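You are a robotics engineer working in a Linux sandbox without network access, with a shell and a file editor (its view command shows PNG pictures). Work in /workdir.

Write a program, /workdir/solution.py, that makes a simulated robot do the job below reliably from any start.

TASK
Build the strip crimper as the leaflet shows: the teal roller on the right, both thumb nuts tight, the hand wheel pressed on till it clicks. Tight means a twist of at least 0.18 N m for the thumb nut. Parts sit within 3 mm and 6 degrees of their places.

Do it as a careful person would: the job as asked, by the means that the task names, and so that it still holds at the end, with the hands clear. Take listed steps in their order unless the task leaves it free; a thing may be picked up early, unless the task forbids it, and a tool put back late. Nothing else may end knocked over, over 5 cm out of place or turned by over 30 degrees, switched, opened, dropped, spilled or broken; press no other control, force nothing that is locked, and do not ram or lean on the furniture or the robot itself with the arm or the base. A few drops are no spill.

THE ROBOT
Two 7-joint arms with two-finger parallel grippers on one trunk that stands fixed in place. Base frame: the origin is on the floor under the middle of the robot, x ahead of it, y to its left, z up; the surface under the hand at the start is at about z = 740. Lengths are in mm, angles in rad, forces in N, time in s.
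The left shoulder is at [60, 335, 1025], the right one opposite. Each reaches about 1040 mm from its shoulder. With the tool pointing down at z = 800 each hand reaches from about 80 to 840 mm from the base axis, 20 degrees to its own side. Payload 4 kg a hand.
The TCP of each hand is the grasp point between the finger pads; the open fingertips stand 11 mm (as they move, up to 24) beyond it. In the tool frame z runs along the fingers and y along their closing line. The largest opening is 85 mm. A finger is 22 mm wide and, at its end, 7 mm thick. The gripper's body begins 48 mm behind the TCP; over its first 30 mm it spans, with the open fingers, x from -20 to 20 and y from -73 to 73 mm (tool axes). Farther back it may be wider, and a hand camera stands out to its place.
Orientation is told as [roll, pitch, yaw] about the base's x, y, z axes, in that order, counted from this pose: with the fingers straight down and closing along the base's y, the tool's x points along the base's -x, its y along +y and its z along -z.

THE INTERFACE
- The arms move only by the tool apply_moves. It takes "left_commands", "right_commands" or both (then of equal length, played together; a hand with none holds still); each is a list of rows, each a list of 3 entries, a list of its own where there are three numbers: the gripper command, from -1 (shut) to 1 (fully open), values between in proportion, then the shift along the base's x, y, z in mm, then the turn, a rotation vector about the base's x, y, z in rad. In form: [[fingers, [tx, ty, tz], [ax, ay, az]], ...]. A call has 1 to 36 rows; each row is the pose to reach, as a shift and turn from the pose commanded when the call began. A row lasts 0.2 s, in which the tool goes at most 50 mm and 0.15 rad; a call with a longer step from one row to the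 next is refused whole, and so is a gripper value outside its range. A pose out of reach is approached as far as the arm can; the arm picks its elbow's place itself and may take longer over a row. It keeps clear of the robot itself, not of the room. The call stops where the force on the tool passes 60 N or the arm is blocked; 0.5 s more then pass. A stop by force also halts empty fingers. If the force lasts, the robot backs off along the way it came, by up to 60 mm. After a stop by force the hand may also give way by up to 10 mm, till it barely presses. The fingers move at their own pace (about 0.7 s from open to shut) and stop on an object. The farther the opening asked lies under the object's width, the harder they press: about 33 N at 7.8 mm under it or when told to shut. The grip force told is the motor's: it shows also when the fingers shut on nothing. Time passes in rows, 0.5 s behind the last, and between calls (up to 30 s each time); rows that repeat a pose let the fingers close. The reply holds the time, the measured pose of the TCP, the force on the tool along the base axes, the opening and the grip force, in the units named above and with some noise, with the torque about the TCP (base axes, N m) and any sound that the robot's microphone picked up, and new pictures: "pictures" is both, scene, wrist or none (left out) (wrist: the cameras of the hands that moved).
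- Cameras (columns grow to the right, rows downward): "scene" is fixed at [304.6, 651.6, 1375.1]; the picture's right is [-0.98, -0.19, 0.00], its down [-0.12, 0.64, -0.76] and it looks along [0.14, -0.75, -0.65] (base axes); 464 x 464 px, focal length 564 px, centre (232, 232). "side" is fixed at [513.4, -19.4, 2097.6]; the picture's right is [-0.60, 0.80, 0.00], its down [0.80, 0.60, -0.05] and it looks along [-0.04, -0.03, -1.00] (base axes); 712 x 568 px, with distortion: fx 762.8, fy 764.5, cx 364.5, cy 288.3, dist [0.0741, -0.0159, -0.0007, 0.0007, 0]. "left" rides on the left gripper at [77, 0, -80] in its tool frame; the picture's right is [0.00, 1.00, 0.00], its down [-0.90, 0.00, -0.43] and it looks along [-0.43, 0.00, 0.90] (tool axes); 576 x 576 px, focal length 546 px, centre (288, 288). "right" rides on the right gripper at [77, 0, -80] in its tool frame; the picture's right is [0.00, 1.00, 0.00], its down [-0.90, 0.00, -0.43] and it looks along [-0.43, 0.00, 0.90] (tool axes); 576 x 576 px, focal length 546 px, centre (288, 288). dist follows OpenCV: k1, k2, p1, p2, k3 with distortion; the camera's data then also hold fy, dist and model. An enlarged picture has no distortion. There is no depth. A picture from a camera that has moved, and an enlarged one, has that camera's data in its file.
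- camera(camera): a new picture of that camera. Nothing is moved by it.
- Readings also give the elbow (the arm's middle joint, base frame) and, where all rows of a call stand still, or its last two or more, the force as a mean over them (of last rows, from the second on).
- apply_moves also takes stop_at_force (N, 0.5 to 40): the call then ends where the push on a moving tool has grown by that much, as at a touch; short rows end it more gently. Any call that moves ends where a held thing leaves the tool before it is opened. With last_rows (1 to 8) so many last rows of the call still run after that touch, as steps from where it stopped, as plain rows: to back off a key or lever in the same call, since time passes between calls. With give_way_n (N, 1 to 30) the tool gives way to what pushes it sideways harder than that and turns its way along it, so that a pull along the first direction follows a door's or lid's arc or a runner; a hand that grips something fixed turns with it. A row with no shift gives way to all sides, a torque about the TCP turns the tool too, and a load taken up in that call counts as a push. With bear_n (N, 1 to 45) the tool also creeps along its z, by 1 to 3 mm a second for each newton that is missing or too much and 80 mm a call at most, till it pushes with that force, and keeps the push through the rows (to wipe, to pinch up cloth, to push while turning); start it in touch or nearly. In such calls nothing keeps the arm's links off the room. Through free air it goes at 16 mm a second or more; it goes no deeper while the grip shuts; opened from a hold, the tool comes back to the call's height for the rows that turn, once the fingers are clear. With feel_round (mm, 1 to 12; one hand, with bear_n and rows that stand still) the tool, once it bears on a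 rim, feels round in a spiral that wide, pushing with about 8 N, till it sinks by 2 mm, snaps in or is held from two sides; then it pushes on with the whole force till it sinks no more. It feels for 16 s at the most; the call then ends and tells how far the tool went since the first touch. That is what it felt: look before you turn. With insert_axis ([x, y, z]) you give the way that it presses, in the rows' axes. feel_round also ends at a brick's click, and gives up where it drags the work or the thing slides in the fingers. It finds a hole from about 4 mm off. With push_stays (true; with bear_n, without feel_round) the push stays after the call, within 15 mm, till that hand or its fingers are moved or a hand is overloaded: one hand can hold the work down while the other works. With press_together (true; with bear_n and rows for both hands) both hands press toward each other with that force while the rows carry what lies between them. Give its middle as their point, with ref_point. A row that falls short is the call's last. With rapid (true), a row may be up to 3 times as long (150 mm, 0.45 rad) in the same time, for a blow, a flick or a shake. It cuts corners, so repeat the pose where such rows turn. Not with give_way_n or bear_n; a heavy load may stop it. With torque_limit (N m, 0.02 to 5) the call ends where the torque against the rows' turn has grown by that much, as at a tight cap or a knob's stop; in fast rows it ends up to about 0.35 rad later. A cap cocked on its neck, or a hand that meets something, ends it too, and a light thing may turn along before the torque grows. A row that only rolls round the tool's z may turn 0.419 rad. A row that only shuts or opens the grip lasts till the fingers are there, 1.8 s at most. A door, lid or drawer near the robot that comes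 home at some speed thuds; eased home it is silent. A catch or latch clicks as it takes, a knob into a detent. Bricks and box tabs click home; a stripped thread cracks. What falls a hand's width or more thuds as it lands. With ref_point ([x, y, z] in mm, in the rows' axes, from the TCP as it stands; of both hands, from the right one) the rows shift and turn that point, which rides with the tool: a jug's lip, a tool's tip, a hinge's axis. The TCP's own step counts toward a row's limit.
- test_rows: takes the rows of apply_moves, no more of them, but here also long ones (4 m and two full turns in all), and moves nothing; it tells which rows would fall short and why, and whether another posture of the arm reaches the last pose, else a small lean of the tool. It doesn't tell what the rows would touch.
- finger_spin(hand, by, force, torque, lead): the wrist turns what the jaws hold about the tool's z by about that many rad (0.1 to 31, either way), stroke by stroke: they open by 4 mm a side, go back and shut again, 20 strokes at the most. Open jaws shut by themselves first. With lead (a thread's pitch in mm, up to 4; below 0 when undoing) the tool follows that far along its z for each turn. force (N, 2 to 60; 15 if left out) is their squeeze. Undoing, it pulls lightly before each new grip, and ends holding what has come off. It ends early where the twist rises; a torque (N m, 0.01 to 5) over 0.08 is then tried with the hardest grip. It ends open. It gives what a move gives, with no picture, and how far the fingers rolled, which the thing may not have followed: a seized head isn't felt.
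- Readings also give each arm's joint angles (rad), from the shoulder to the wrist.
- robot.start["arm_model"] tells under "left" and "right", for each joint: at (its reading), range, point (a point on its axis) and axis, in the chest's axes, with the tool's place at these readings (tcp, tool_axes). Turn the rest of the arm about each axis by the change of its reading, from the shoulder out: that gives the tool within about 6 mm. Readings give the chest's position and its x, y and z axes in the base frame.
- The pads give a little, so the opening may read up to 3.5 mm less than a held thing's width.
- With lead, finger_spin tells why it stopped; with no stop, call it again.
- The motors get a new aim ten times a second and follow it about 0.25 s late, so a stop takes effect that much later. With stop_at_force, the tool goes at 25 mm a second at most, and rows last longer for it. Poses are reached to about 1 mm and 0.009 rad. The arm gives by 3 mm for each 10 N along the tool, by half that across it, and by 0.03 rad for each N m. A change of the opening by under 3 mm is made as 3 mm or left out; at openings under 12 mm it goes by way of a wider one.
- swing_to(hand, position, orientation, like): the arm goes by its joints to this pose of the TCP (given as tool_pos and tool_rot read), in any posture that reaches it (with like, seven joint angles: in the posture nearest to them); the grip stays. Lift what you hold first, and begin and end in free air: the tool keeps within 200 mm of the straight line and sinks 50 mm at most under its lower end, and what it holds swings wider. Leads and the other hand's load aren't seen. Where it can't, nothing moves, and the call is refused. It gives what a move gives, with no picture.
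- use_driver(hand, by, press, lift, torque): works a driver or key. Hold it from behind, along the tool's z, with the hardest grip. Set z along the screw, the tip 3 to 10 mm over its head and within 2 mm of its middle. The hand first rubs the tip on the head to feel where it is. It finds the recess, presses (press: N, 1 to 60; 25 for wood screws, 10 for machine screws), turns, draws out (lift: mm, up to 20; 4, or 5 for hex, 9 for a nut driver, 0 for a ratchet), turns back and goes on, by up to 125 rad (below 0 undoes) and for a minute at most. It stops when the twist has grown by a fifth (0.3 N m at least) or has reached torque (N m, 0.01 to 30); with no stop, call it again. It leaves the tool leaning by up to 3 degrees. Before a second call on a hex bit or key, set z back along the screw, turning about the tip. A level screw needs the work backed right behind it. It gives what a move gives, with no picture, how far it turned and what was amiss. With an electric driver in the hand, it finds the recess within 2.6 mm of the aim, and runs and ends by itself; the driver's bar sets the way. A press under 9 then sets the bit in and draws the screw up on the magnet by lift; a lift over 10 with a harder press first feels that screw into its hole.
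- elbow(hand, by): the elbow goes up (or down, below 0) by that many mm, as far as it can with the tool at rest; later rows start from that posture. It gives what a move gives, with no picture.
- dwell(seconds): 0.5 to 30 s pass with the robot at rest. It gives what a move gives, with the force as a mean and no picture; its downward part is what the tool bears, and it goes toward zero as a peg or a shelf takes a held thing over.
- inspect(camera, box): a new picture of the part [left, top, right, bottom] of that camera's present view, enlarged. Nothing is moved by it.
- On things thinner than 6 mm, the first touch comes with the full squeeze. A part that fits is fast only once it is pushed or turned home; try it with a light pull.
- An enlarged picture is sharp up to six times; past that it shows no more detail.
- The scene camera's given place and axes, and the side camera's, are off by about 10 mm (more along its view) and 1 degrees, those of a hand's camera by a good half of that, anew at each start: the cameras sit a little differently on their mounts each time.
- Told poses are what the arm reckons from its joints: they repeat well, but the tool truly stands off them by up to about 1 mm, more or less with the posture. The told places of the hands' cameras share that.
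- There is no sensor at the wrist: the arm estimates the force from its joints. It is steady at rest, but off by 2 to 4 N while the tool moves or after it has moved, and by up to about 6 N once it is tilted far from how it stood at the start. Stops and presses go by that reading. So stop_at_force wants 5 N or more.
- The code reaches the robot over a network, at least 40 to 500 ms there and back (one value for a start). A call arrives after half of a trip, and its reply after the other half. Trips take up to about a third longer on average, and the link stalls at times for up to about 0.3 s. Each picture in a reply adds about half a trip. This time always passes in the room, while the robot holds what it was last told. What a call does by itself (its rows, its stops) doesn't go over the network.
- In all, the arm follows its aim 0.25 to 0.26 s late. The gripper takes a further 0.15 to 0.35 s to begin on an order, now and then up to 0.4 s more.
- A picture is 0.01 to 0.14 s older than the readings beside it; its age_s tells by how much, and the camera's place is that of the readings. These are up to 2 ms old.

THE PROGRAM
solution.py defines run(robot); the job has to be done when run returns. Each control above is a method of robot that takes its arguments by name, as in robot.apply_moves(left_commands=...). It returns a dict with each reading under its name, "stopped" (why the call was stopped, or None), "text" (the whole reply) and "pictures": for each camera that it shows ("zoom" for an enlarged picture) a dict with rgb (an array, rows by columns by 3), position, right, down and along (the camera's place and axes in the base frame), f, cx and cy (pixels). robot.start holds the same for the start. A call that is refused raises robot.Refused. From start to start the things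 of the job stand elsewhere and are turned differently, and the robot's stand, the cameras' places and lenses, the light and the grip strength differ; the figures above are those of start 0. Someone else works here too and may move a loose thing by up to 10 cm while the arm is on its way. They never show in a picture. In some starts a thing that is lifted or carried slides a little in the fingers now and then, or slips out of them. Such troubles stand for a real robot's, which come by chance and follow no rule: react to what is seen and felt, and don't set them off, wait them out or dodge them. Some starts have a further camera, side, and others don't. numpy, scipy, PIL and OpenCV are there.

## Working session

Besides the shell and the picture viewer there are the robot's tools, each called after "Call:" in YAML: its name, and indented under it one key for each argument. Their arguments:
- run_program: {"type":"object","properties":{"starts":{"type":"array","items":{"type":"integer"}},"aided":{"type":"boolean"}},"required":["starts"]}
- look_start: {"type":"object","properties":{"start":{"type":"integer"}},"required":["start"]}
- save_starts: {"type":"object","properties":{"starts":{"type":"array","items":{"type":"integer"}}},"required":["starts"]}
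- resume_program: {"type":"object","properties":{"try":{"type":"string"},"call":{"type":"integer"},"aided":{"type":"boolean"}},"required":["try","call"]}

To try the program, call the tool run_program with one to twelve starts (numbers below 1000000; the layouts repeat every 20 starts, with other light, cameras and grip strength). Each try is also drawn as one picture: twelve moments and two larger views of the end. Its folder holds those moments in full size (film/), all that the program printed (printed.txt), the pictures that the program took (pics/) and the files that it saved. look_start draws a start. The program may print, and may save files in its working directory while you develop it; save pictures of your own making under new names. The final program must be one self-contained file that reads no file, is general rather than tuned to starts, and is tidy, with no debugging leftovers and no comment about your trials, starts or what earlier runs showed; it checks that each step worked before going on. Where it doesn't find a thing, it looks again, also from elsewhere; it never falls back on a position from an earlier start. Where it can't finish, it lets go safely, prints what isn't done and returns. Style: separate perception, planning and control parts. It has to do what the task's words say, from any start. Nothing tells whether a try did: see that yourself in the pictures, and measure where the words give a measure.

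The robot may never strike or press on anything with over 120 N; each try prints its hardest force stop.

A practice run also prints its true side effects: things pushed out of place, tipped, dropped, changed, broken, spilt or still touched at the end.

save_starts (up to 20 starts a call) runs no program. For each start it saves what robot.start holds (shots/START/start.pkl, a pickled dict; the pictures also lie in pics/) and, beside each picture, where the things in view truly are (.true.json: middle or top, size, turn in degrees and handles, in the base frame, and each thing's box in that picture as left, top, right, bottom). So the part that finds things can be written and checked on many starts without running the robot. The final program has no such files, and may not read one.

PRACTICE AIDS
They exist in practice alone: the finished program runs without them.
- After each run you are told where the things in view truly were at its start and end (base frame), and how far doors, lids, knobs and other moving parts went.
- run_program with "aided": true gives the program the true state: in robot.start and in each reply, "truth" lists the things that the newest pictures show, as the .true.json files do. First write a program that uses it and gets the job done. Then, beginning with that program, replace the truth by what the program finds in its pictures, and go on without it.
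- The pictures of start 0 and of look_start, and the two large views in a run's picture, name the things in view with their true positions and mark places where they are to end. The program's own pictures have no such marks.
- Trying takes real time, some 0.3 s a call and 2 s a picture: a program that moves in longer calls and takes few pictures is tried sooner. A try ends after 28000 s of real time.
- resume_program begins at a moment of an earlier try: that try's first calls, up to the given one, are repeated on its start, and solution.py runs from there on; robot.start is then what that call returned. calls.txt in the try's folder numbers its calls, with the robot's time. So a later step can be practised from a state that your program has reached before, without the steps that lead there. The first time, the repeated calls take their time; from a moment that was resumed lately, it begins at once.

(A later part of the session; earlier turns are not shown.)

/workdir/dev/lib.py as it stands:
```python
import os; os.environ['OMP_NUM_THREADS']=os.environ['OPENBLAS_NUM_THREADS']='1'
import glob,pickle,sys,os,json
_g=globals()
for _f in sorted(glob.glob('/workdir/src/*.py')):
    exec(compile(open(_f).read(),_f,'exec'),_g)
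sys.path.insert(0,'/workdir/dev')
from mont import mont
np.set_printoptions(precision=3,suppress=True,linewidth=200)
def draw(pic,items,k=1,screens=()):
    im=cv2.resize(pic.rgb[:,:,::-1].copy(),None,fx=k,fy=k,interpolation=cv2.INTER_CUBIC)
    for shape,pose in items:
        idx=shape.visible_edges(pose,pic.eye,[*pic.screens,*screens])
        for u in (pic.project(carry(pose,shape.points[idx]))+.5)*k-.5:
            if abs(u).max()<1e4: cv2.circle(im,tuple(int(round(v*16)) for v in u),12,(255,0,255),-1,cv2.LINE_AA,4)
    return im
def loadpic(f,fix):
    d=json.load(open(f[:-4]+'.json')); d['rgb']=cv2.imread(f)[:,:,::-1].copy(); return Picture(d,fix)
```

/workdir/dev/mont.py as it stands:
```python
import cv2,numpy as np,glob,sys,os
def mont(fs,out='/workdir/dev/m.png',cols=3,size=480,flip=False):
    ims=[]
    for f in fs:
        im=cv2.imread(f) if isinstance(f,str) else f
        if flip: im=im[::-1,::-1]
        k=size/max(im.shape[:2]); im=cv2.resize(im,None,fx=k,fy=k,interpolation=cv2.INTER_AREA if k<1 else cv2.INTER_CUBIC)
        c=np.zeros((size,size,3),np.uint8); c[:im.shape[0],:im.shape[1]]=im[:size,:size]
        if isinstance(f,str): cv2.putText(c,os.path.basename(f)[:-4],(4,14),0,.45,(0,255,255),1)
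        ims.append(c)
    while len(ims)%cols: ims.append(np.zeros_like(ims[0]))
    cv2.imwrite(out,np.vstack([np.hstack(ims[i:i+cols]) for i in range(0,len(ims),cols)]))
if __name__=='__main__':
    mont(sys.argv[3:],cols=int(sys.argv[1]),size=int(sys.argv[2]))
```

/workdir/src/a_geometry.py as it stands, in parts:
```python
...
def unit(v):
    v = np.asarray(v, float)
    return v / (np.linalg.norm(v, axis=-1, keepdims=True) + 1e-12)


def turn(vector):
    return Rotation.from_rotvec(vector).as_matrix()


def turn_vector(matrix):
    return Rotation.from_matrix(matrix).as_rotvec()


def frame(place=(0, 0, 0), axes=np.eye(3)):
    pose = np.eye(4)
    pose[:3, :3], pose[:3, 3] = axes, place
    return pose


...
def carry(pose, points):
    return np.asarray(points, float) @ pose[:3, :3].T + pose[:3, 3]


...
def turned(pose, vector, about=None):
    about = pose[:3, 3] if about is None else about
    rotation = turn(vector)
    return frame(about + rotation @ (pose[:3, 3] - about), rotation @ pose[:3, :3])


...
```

View /workdir/dev/m.png

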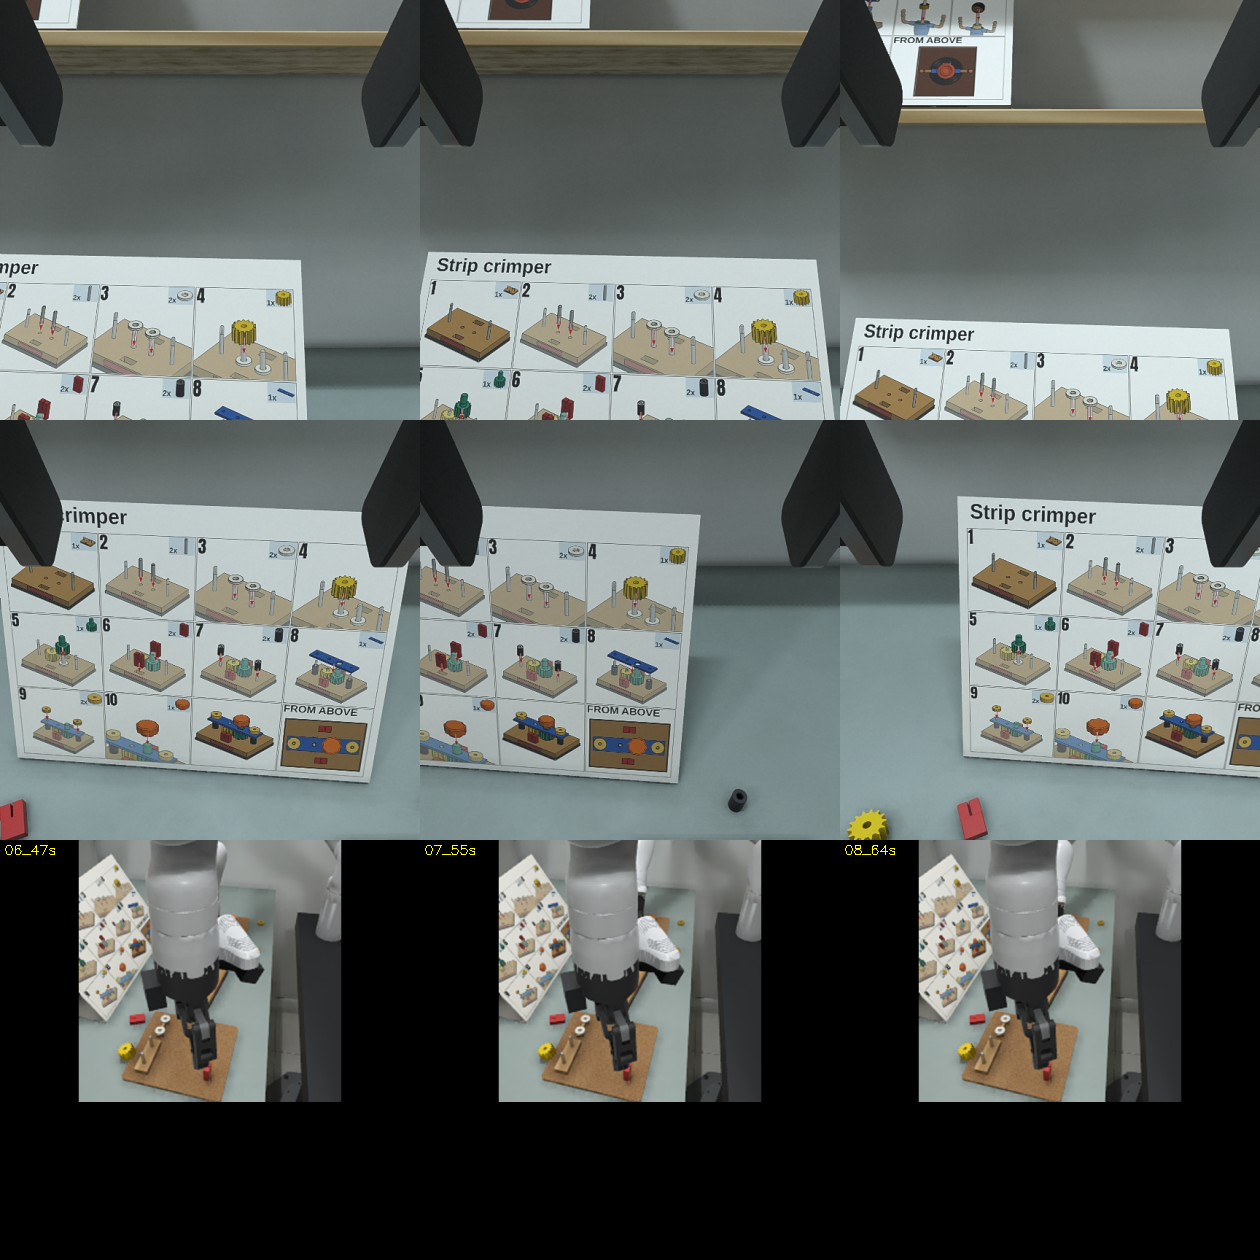

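```bash
cd /workdir; sed -n 26,36p runs/006_start0/calls.txt | tr '\n' ';'; cat dev/base.py > solution.py; cat >> solution.py <<'E'
def run(robot):
    print(robot.start['text'])
    robot.camera(camera='side')
    r=robot.elbow(hand='right',by=60); print(r['text'])
    r=robot.elbow(hand='right',by=200); print(r['text'])
    robot.camera(camera='side')
E
```

```text
26 47.0 s apply_moves;27 48.3 s dwell;28 48.6 s inspect;29 50.1 s apply_moves;30 51.9 s apply_moves;31 55.0 s apply_moves;32 57.0 s apply_moves;33 57.4 s inspect;34 63.9 s apply_moves;35 65.2 s dwell;36 65.5 s inspect;
```

Call:
resume_program:
  try: "006_start0"
  call: 31

```text
start 0: the program ran to its end; ended at 62 s after 4 calls; force stops 0; side effects: none; picture: runs/007_start0/film.png
truly, at the start (base frame, mm): crimper base middle [446.0, 4.0, 775.0], turned -102.0 degrees; axle pin middle [515.0, 289.0, 772.0], turned -94.0 degrees; thick washer middle [508.0, 195.0, 758.0], turned -94.0 degrees; spacer middle [599.0, -300.0, 753.0], turned 151.0 degrees; slotted strip guide middle [375.0, 289.0, 767.0], turned -94.0 degrees; axle pin middle [512.0, 244.0, 772.0], turned -94.0 degrees; thick washer middle [506.0, 157.0, 758.0], turned -94.0 degrees; spacer middle [445.0, -265.0, 761.0], turned -90.0 degrees; slotted strip guide middle [580.0, 161.0, 746.0], turned -69.0 degrees; short fluted roller middle [565.0, 265.0, 756.0], turned -71.0 degrees; necked fluted roller middle [414.0, 154.0, 771.0], turned -12.0 degrees; top plate middle [515.0, -280.0, 762.0], turned -90.0 degrees; thumb nut middle [303.0, -181.0, 746.0], turned -80.0 degrees; thumb nut middle [297.0, -350.0, 746.0], turned 167.0 degrees; hand wheel middle [405.0, -338.0, 759.0], turned -90.0 degrees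; board of frame parts middle [450.0, -280.0, 750.0], turned -90.0 degrees
truly, at the end (base frame, mm): crimper base middle [446.0, 4.0, 775.0], turned -102.0 degrees; axle pin middle [515.0, 289.0, 772.0], turned -94.0 degrees; thick washer middle [508.0, 195.0, 758.0], turned -94.0 degrees; spacer middle [599.0, -300.0, 753.0], turned 151.0 degrees; slotted strip guide middle [375.0, 289.0, 767.0], turned -94.0 degrees; axle pin middle [512.0, 244.0, 772.0], turned -94.0 degrees; thick washer middle [506.0, 157.0, 758.0], turned -94.0 degrees; slotted strip guide middle [580.0, 161.0, 746.0], turned -69.0 degrees; short fluted roller middle [565.0, 265.0, 756.0], turned -71.0 degrees; necked fluted roller middle [414.0, 154.0, 771.0], turned -12.0 degrees; top plate middle [515.0, -280.0, 762.0], turned -90.0 degrees; thumb nut middle [303.0, -181.0, 746.0], turned -80.0 degrees; thumb nut middle [297.0, -350.0, 746.0], turned 167.0 degrees; hand wheel middle [405.0, -338.0, 759.0], turned -90.0 degrees; board of frame parts middle [450.0, -280.0, 750.0], turned -90.0 degrees; crimper leaflet middle [734.0, -35.0, 873.0], turned -94.0 degrees

left_wrist_force: [-1.2, 0.1, -1.5]
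left_mean force: [-1.63, 1.04, -1.94]
left_torque: [-0.04, -0.14, -0.04]
left_opening: 85.0
left_finger_force: 0.0
left_joint angles: [-0.527, 0.112, -0.41, 1.909, 0.054, 1.129, 2.738]
left_elbow: [95.9, 358.0, 1443.0]
right_tool_pos: [449.4, -110.3, 802.6]
right_tool_rot: [0.019, 0.777, -1.541]
right_wrist_force: [-0.1, 2.2, -0.4]
right_mean force: [-0.14, 2.81, 0.45]
right_torque: [-0.22, -0.34, -0.09]
right_opening: 25.2
right_finger_force: 0.0
right_joint angles: [-0.679, 1.192, -1.107, 2.032, 0.607, 0.36, 1.038]
right_elbow: [356.9, -581.1, 1185.9]
right joints allow a turn about the tool's z of: [5.76, -2.618]
the right upper arm leant on something, up to 44 N
chest position: [-0.1, 2.0, 1024.9]
chest axes: [[1.0, 0.0001, 0.0003], [-0.0001, 1.0, -0.0021], [-0.0003, 0.0021, 1.0]]
hardest press of base, trunk or arm so far: 44 N
t: 58.2
left_tool_pos: [379.2, 379.8, 1000.0]
left_tool_rot: [0.004, -0.002, 0.501]
left_wrist_force: [0.5, 0.6, -0.2]
left_torque: [-0.02, 0.15, 0.01]
left_opening: 85.0
left_finger_force: 0.0
left_joint angles: [-0.527, 0.112, -0.41, 1.909, 0.054, 1.129, 2.737]
left_elbow: [95.9, 358.0, 1443.0]
right_tool_pos: [450.2, -115.2, 800.0]
right_tool_rot: [0.003, 0.789, -1.567]
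right_wrist_force: [-1.0, 1.7, 0.7]
right_torque: [-0.28, -0.22, -0.21]
right_opening: 25.2
right_finger_force: 0.0
right_joint angles: [-0.602, 1.063, -0.904, 2.035, -0.103, 0.304, 1.707]
right_elbow: [355.9, -543.0, 1233.9]
the right upper arm leant on something, up to 56 N
chest position: [0.0, -0.1, 1024.7]
chest axes: [[1.0, 0.0, 0.0], [0.0, 1.0, 0.0], [0.0, 0.0, 1.0]]
hardest press of base, trunk or arm so far: 53 N
t: 61.5
left_tool_pos: [379.2, 379.8, 1000.0]
left_tool_rot: [0.004, -0.002, 0.501]
left_wrist_force: [0.3, -0.1, -0.8]
left_torque: [-0.07, 0.09, -0.04]
left_opening: 85.0
left_finger_force: 0.1
left_joint angles: [-0.527, 0.112, -0.41, 1.909, 0.054, 1.129, 2.737]
left_elbow: [95.9, 358.0, 1443.0]
right_tool_pos: [449.9, -115.3, 799.8]
right_tool_rot: [0.002, 0.788, -1.569]
right_wrist_force: [-0.2, 1.3, 0.0]
right_torque: [-0.29, -0.16, -0.13]
right_opening: 25.2
right_finger_force: 0.1
right_joint angles: [-0.195, 0.82, -0.257, 2.051, -1.159, 0.665, 2.66]
right_elbow: [360.1, -395.2, 1313.0]
right hand out of reach, approached as far as the arm can: row 1
chest position: [0.0, -0.1, 1024.7]
chest axes: [[1.0, 0.0, 0.0], [0.0, 1.0, 0.0], [0.0, 0.0, 1.0]]
hardest press of base, trunk or arm so far: 53 N
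```

```bash
cd /workdir/dev; ls ../runs/007_start0/pics | tr '\n' ' '; python3 - <<'E'
from lib import *
fs=sorted(glob.glob('/workdir/runs/007_start0/pics/*side.png'))
mont(fs[-2:]+['/workdir/shots/1/pics/000_side.png','/workdir/shots/15/pics/000_side.png','/workdir/shots/19/pics/000_side.png','/workdir/shots/4/pics/000_side.png'],cols=3,size=500)
# shelf
F=pickle.load(open('fix0.pkl','rb'))
fs=sorted(glob.glob('/workdir/runs/006_start0/pics/*right.png'))[1:7]
P=[loadpic(f,F['right']) for f in fs]
def tri(obs):
    A=np.zeros((3,3));b=np.zeros(3)
    for p,(u,v) in obs:
        d=unit(p.ray([575-u*576/420,575-v*576/420]));M=np.eye(3)-np.outer(d,d);A+=M;b+=M@p.eye
    return np.linalg.solve(A,b)
print('shelf top',tri([(P[1],(210,31)),(P[2],(210,109))]),'bottom',tri([(P[1],(210,45)),(P[2],(210,123))]))
print('leaflet TL',tri([(P[1],(8,252)),(P[2],(16,318)),(P[5],(118,76))]),'TR',tri([(P[0],(301,260)),(P[1],(396,259)),(P[2],(389,329)),(P[4],(280,95))]))
print('BL',tri([(P[3],(18,338)),(P[5],(123,337))]),'BR',tri([(P[3],(370,362)),(P[4],(259,362))]))
E
```

```text
042_side.json 042_side.png 046_side.json 046_side.png shelf top [ 825.399  -53.661 1239.893] bottom [ 819.149  -53.578 1224.83 ]
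leaflet TL [ 797.426  168.765 1006.86 ] TR [ 771.497 -248.178 1004.686]
BL [652.116 181.424 743.727] BR [ 623.562 -239.283  742.547]
```

View /workdir/dev/m.png

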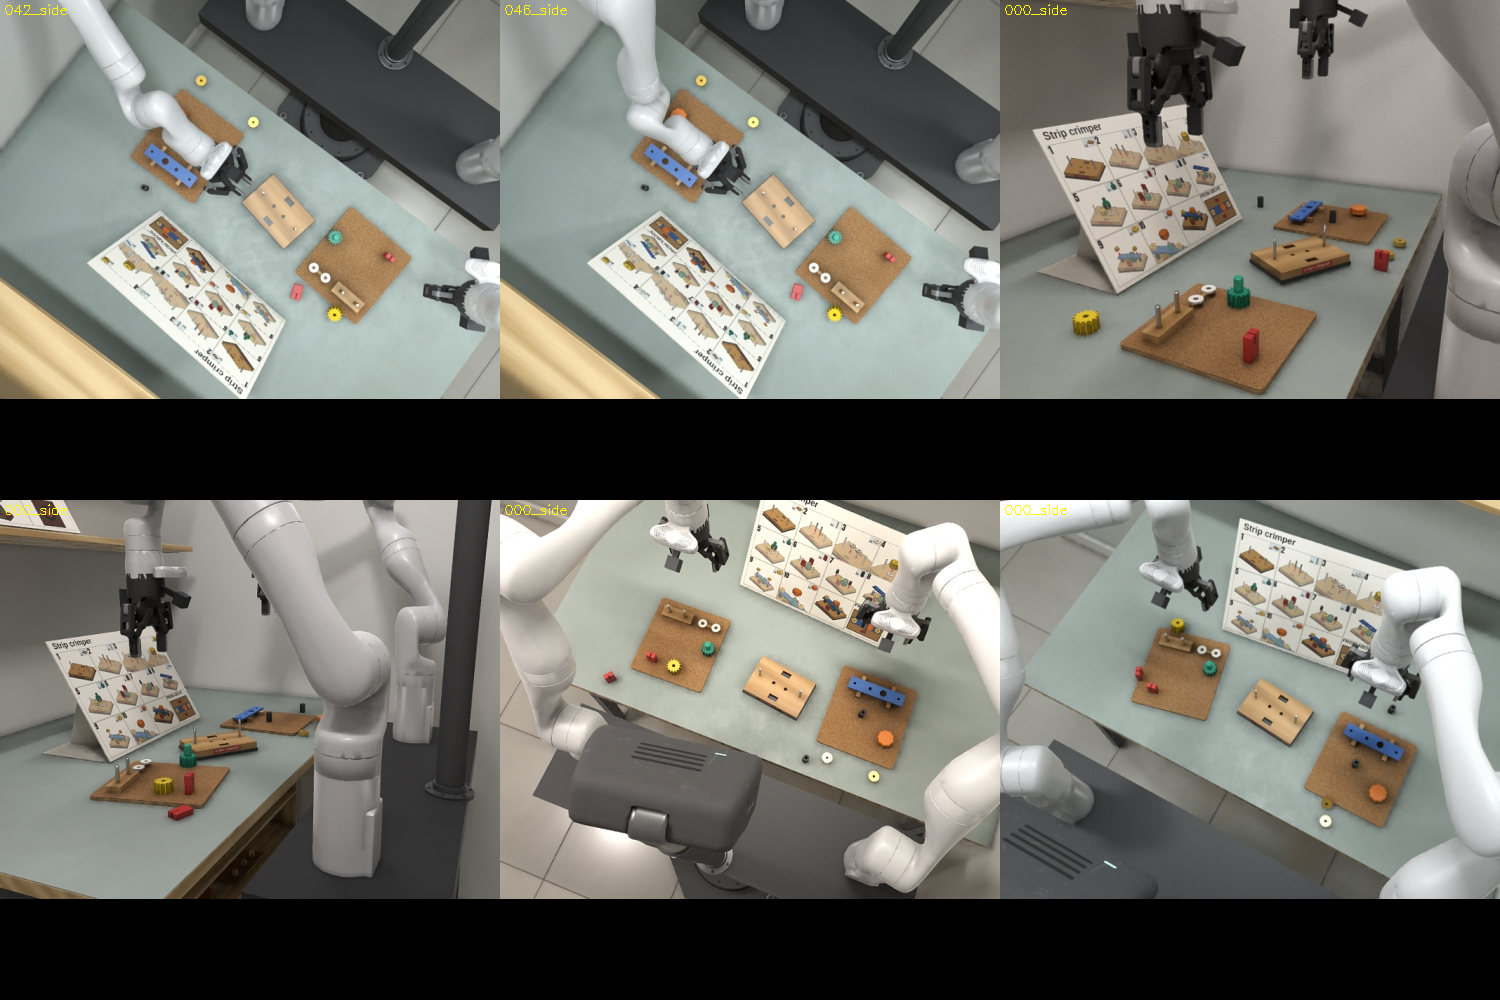

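```bash
cd /workdir/dev; cat > iksim.py <<'E'
from lib import *
from base import rot
S=pickle.load(open('/workdir/shots/0/start.pkl','rb'))
def fk(h,q):
    m=S['arm_model'][h]; T=frame(S['chest position']); pts=[];ax=[]
    for p,a,q0,qi in zip(m['point'],m['axis'],m['at'],q):
        pts.append(carry(T,p)); ax.append(T[:3,:3]@unit(a))
        T=T@turned(np.eye(4),unit(a)*(qi-q0),np.array(p))
    return T@frame(m['tcp'],np.array(m['tool_axes']).T),np.array(pts),np.array(ax)
def follow(h,q,G,W=np.ones(7)):
    T0=fk(h,q)[0]; w=turn_vector(G[:3,:3]@T0[:3,:3].T)
    for s in np.linspace(0,1,25)[1:]:
        g=frame(T0[:3,3]+s*(G[:3,3]-T0[:3,3]),turn(w*s)@T0[:3,:3])
        for it in range(2):
            T,p,a=fk(h,q); e=np.r_[(g[:3,3]-T[:3,3])/1000,turn_vector(g[:3,:3]@T[:3,:3].T)]
            J=np.vstack([np.cross(a,T[:3,3]-p).T/1000,a.T])
            q=q+W*(np.linalg.pinv(J*W)@e)
    return q
def swivel(h,q):
    T,p,a=fk(h,q); d=unit(p[5]-p[1]); side=unit(np.cross(Z,d)); up=np.cross(d,side); e=p[3]-p[1]
    return np.degrees(np.arctan2(e@side,e@up))
if __name__=='__main__':
  L=pickle.load(open('/workdir/runs/004_start0/log.pkl','rb'))
  for h in('right',):
    LL=[l for l in L if l['h']==h and l['tag']=='base']
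    for a,b in zip(LL,LL[1:]):
        q=np.array(a['read'][h+'_joint angles']); q1=np.array(b['read'][h+'_joint angles'])
        qs=follow(h,q,fk(h,q1)[0]); print(b['read'][h+'_tool_rot'],q1,round(swivel(h,q1)),'pred',round(swivel(h,qs)))
  h='right'
  q=np.array([0.079, 0.846, -0.654, 1.841, 0.756, 0.723, 0.41]); q1=np.array([-0.679, 1.192, -1.107, 2.032, 0.607, 0.36, 1.038])
  print(swivel(h,q),swivel(h,q1),swivel(h,follow(h,q,fk(h,q1)[0])),swivel(h,[1.318, 0.974, 1.681, 1.679, -0.962, 1.6, -2.025]),swivel(h,[-0.195, 0.82, -0.257, 2.051, -1.159, 0.665, 2.66]))
E
python3 iksim.py
```

```text
[0.002, 0.0, 0.002] [ 0.271  0.754 -0.775  1.429  0.545  1.178  2.028] -31 pred -31
[0.002, 0.45, 0.004] [ 0.325  1.183 -0.775  0.625  0.396  1.819  2.368] -43 pred -43
[0.003, -0.351, 0.002] [ 0.555  0.503 -0.541  1.85   0.792  0.815  1.58 ] -16 pred -18
[-0.004, -0.003, -0.796] [ 0.389  0.663 -0.508  1.466  0.346  1.105  1.384] -19 pred -19
[-0.002, -0.002, -1.569] [ 0.494  0.607 -0.318  1.51   0.206  1.061  0.712] -12 pred -12
[-0.002, -0.002, -1.569] [ 0.536  0.562 -0.335  1.286  0.182  1.325  0.707] -12 pred -12
[0.005, 0.401, -1.569] [-0.056  0.55  -0.59   1.876 -0.113  0.62   1.223] -19 pred -17
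[0.007, 0.0, -2.299] [ 0.763  0.569  0.082  1.541 -0.042  1.033  0.169] 2 pred -4
[-0.004, 0.0, -2.999] [ 0.878  0.576  0.244  1.539 -0.157  1.044 -0.45 ] 7 pred 8
[-0.002, -0.002, -1.571] [ 0.621  0.586 -0.112  1.515  0.072  1.047  0.82 ] -4 pred -5
-27.982475297105015 -57.01564902033054 -59.51446070170523 70.62498479338136 -11.651422017530951
```

```bash
cd /workdir; ls; ls src dev; cat src/a_geometry.py
```

```text
dev
pics
runs
shots
solution.py
src
start0
dev:
base.py
fingers.py
fitbase.py
fitbase2.py
fitdims.py
fitfing.py
fix0.pkl
iksim.py
lib.py
m.png
m2.png
mont.py
truths.py

src:
a_geometry.py
c_fitting.py
"""Builds the strip crimper with a two-armed robot.

Parts are found by colour in the hand cameras' pictures and measured by fitting
edge models to enlarged views. Lengths are in mm, angles in rad, forces in N.
"""
import cv2
import numpy as np
from scipy.spatial.transform import Rotation

# =============================================================================
# Geometry
# =============================================================================

X, Y, Z = np.eye(3)


def unit(v):
    v = np.asarray(v, float)
    return v / (np.linalg.norm(v, axis=-1, keepdims=True) + 1e-12)


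def turn(vector):
    return Rotation.from_rotvec(vector).as_matrix()


def turn_vector(matrix):
    return Rotation.from_matrix(matrix).as_rotvec()


def frame(place=(0, 0, 0), axes=np.eye(3)):
    pose = np.eye(4)
    pose[:3, :3], pose[:3, 3] = axes, place
    return pose


def inverse(pose):
    return frame(-pose[:3, :3].T @ pose[:3, 3], pose[:3, :3].T)


def carry(pose, points):
    return np.asarray(points, float) @ pose[:3, :3].T + pose[:3, 3]


def shifted(pose, by):
    return frame(pose[:3, 3] + by, pose[:3, :3])


def turned(pose, vector, about=None):
    about = pose[:3, 3] if about is None else about
    rotation = turn(vector)
    return frame(about + rotation @ (pose[:3, 3] - about), rotation @ pose[:3, :3])


def angle_between(a, b):
    return float(np.arccos(np.clip(unit(a) @ unit(b), -1, 1)))


def turn_onto(a, b):
    """The shortest turn that takes direction a to direction b."""
    axis = np.cross(a, b)
    if np.linalg.norm(axis) < 1e-9:
        axis = np.cross(a, X if abs(unit(a)[0]) < 0.9 else Y)
    return unit(axis) * angle_between(a, b)


def heading(direction):
    return float(np.arctan2(direction[1], direction[0]))


def wrap(angle, period=2 * np.pi):
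    return (angle + period / 2) % period - period / 2


class Shape:
    """A rigid model: sample points on its edges, and triangles that hide things."""

    def __init__(self):
        self.points, self.tangents = np.zeros((0, 3)), np.zeros((0, 3))
        self.normals, self.sharp = np.zeros((0, 2, 3)), np.zeros(0, bool)
        self.triangles = np.zeros((0, 3, 3))

    def add_edges(self, starts, ends, normals, sharp, spacing):
        counts = np.maximum(1, np.round(np.linalg.norm(ends - starts, axis=1) / spacing)).astype(int)
        index = np.repeat(np.arange(len(counts)), counts)
        share = np.concatenate([(np.arange(n) + 0.5) / n for n in counts])[:, None]
        self.points = np.vstack([self.points, starts[index] + share * (ends - starts)[index]])
        self.tangents = np.vstack([self.tangents, unit(ends - starts)[index]])
        self.normals = np.vstack([self.normals, normals[index]])
        self.sharp = np.concatenate([self.sharp, sharp[index]])

    def loft(self, rings, spacing=1.5, crease=0.45):
        """Adds a solid through anticlockwise rings, given from the bottom outward and up."""
        rings = np.asarray(rings, float)
        a, d = rings[:-1], rings[1:]
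        b, c = np.roll(a, -1, 1), np.roll(d, -1, 1)
        faces = unit(np.cross(c - a, d - b))
        triangles = np.concatenate([np.stack([a, b, c], 2), np.stack([a, c, d], 2)]).reshape(-1, 3, 3)
        area = np.linalg.norm(np.cross(*(triangles[:, 1:] - triangles[:, :1]).transpose(1, 0, 2)), axis=1)
        self.triangles = np.vstack([self.triangles, triangles[area > 1e-6]])
        for starts, ends, one, other in ((a, b, np.roll(faces, 1, 0), faces), (a, d, np.roll(faces, 1, 1), faces)):
            starts, ends, one, other = (v.reshape(-1, 3) for v in (starts, ends, one, other))
            bend = (one * other).sum(1)
            real = (np.linalg.norm(ends - starts, axis=1) > 1e-6) & (bend < 0.9999)
            self.add_edges(starts[real], ends[real], np.stack([one, other], 1)[real],
                           bend[real] < np.cos(crease), spacing)
        return self

    def lathe(self, profile, centre=(0, 0), sides=36, **options):
        """Adds a turned solid from (radius, z) pairs; a radius may be an outline."""
        circle = round_outline(np.ones(sides))
        rings = []
        for radius, z in profile:
            outline = radius * circle if np.isscalar(radius) else radius
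            rings.append(np.c_[outline + centre, np.full(len(outline), z)])
        return self.loft(rings, **options)

    def box(self, size, bottom, top, centre=(0, 0), **options):
        outline = rectangle(*size)
        return self.lathe([(0 * outline, bottom), (outline, bottom), (outline, top), (0 * outline, top)],
                          centre, **options)

    def mark(self, outline, z, facing=1, spacing=1.0):
        """Adds the rim of an opening in a level face."""
        starts = np.c_[outline, np.full(len(outline), z)]
        self.add_edges(starts, np.roll(starts, -1, 0), np.tile(facing * Z, (len(starts), 2, 1)),
                       np.ones(len(starts), bool), spacing)
        return self

    def visible_edges(self, pose, eye, screens=()):
        """Indices of the edge points seen from eye; screens are triangles in the base frame."""
        local_eye = carry(inverse(pose), eye)
        front = np.einsum('nkj,nj->nk', self.normals, local_eye - self.points) > 0
        drawn = np.flatnonzero((self.sharp & front.any(1)) | (front[:, 0] != front[:, 1]))
        lifted = self.points[drawn] + 0.08 * unit(self.normals[drawn].sum(1))
        seen = ~hidden(lifted, local_eye, self.triangles)
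        for triangles in screens:
            seen &= ~hidden(carry(pose, lifted), eye, triangles)
        return drawn[seen]


def round_outline(radii, angles=None):
    angles = np.arange(len(radii)) * 2 * np.pi / len(radii) if angles is None else angles
    return np.c_[radii * np.cos(angles), radii * np.sin(angles)]


def circle(radius, centre=(0, 0), sides=32):
    return round_outline(np.full(sides, float(radius))) + centre


def rectangle(length, width, centre=(0, 0)):
    return np.array([[1, -1], [1, 1], [-1, 1], [-1, -1]]) * (length / 2, width / 2) + centre


def hidden(points, eye, triangles):
    """Which points lie behind any of the triangles as seen from eye."""
    if not len(triangles) or not len(points):
        return np.zeros(len(points), bool)
    a, b, c = (triangles - eye).transpose(1, 0, 2)
    volume = (np.cross(a, b) * c).sum(1)
    facing = volume < -1e-9
    rays = (points - eye).astype(np.float32)
    shares = [rays @ (np.cross(p, q)[facing] / volume[facing, None]).T.astype(np.float32)
              for p, q in ((a, b), (b, c), (c, a))]
    return ((shares[0] >= 0) & (shares[1] >= 0) & (shares[2] >= 0) & (sum(shares) > 1.0005)).any(1)
```

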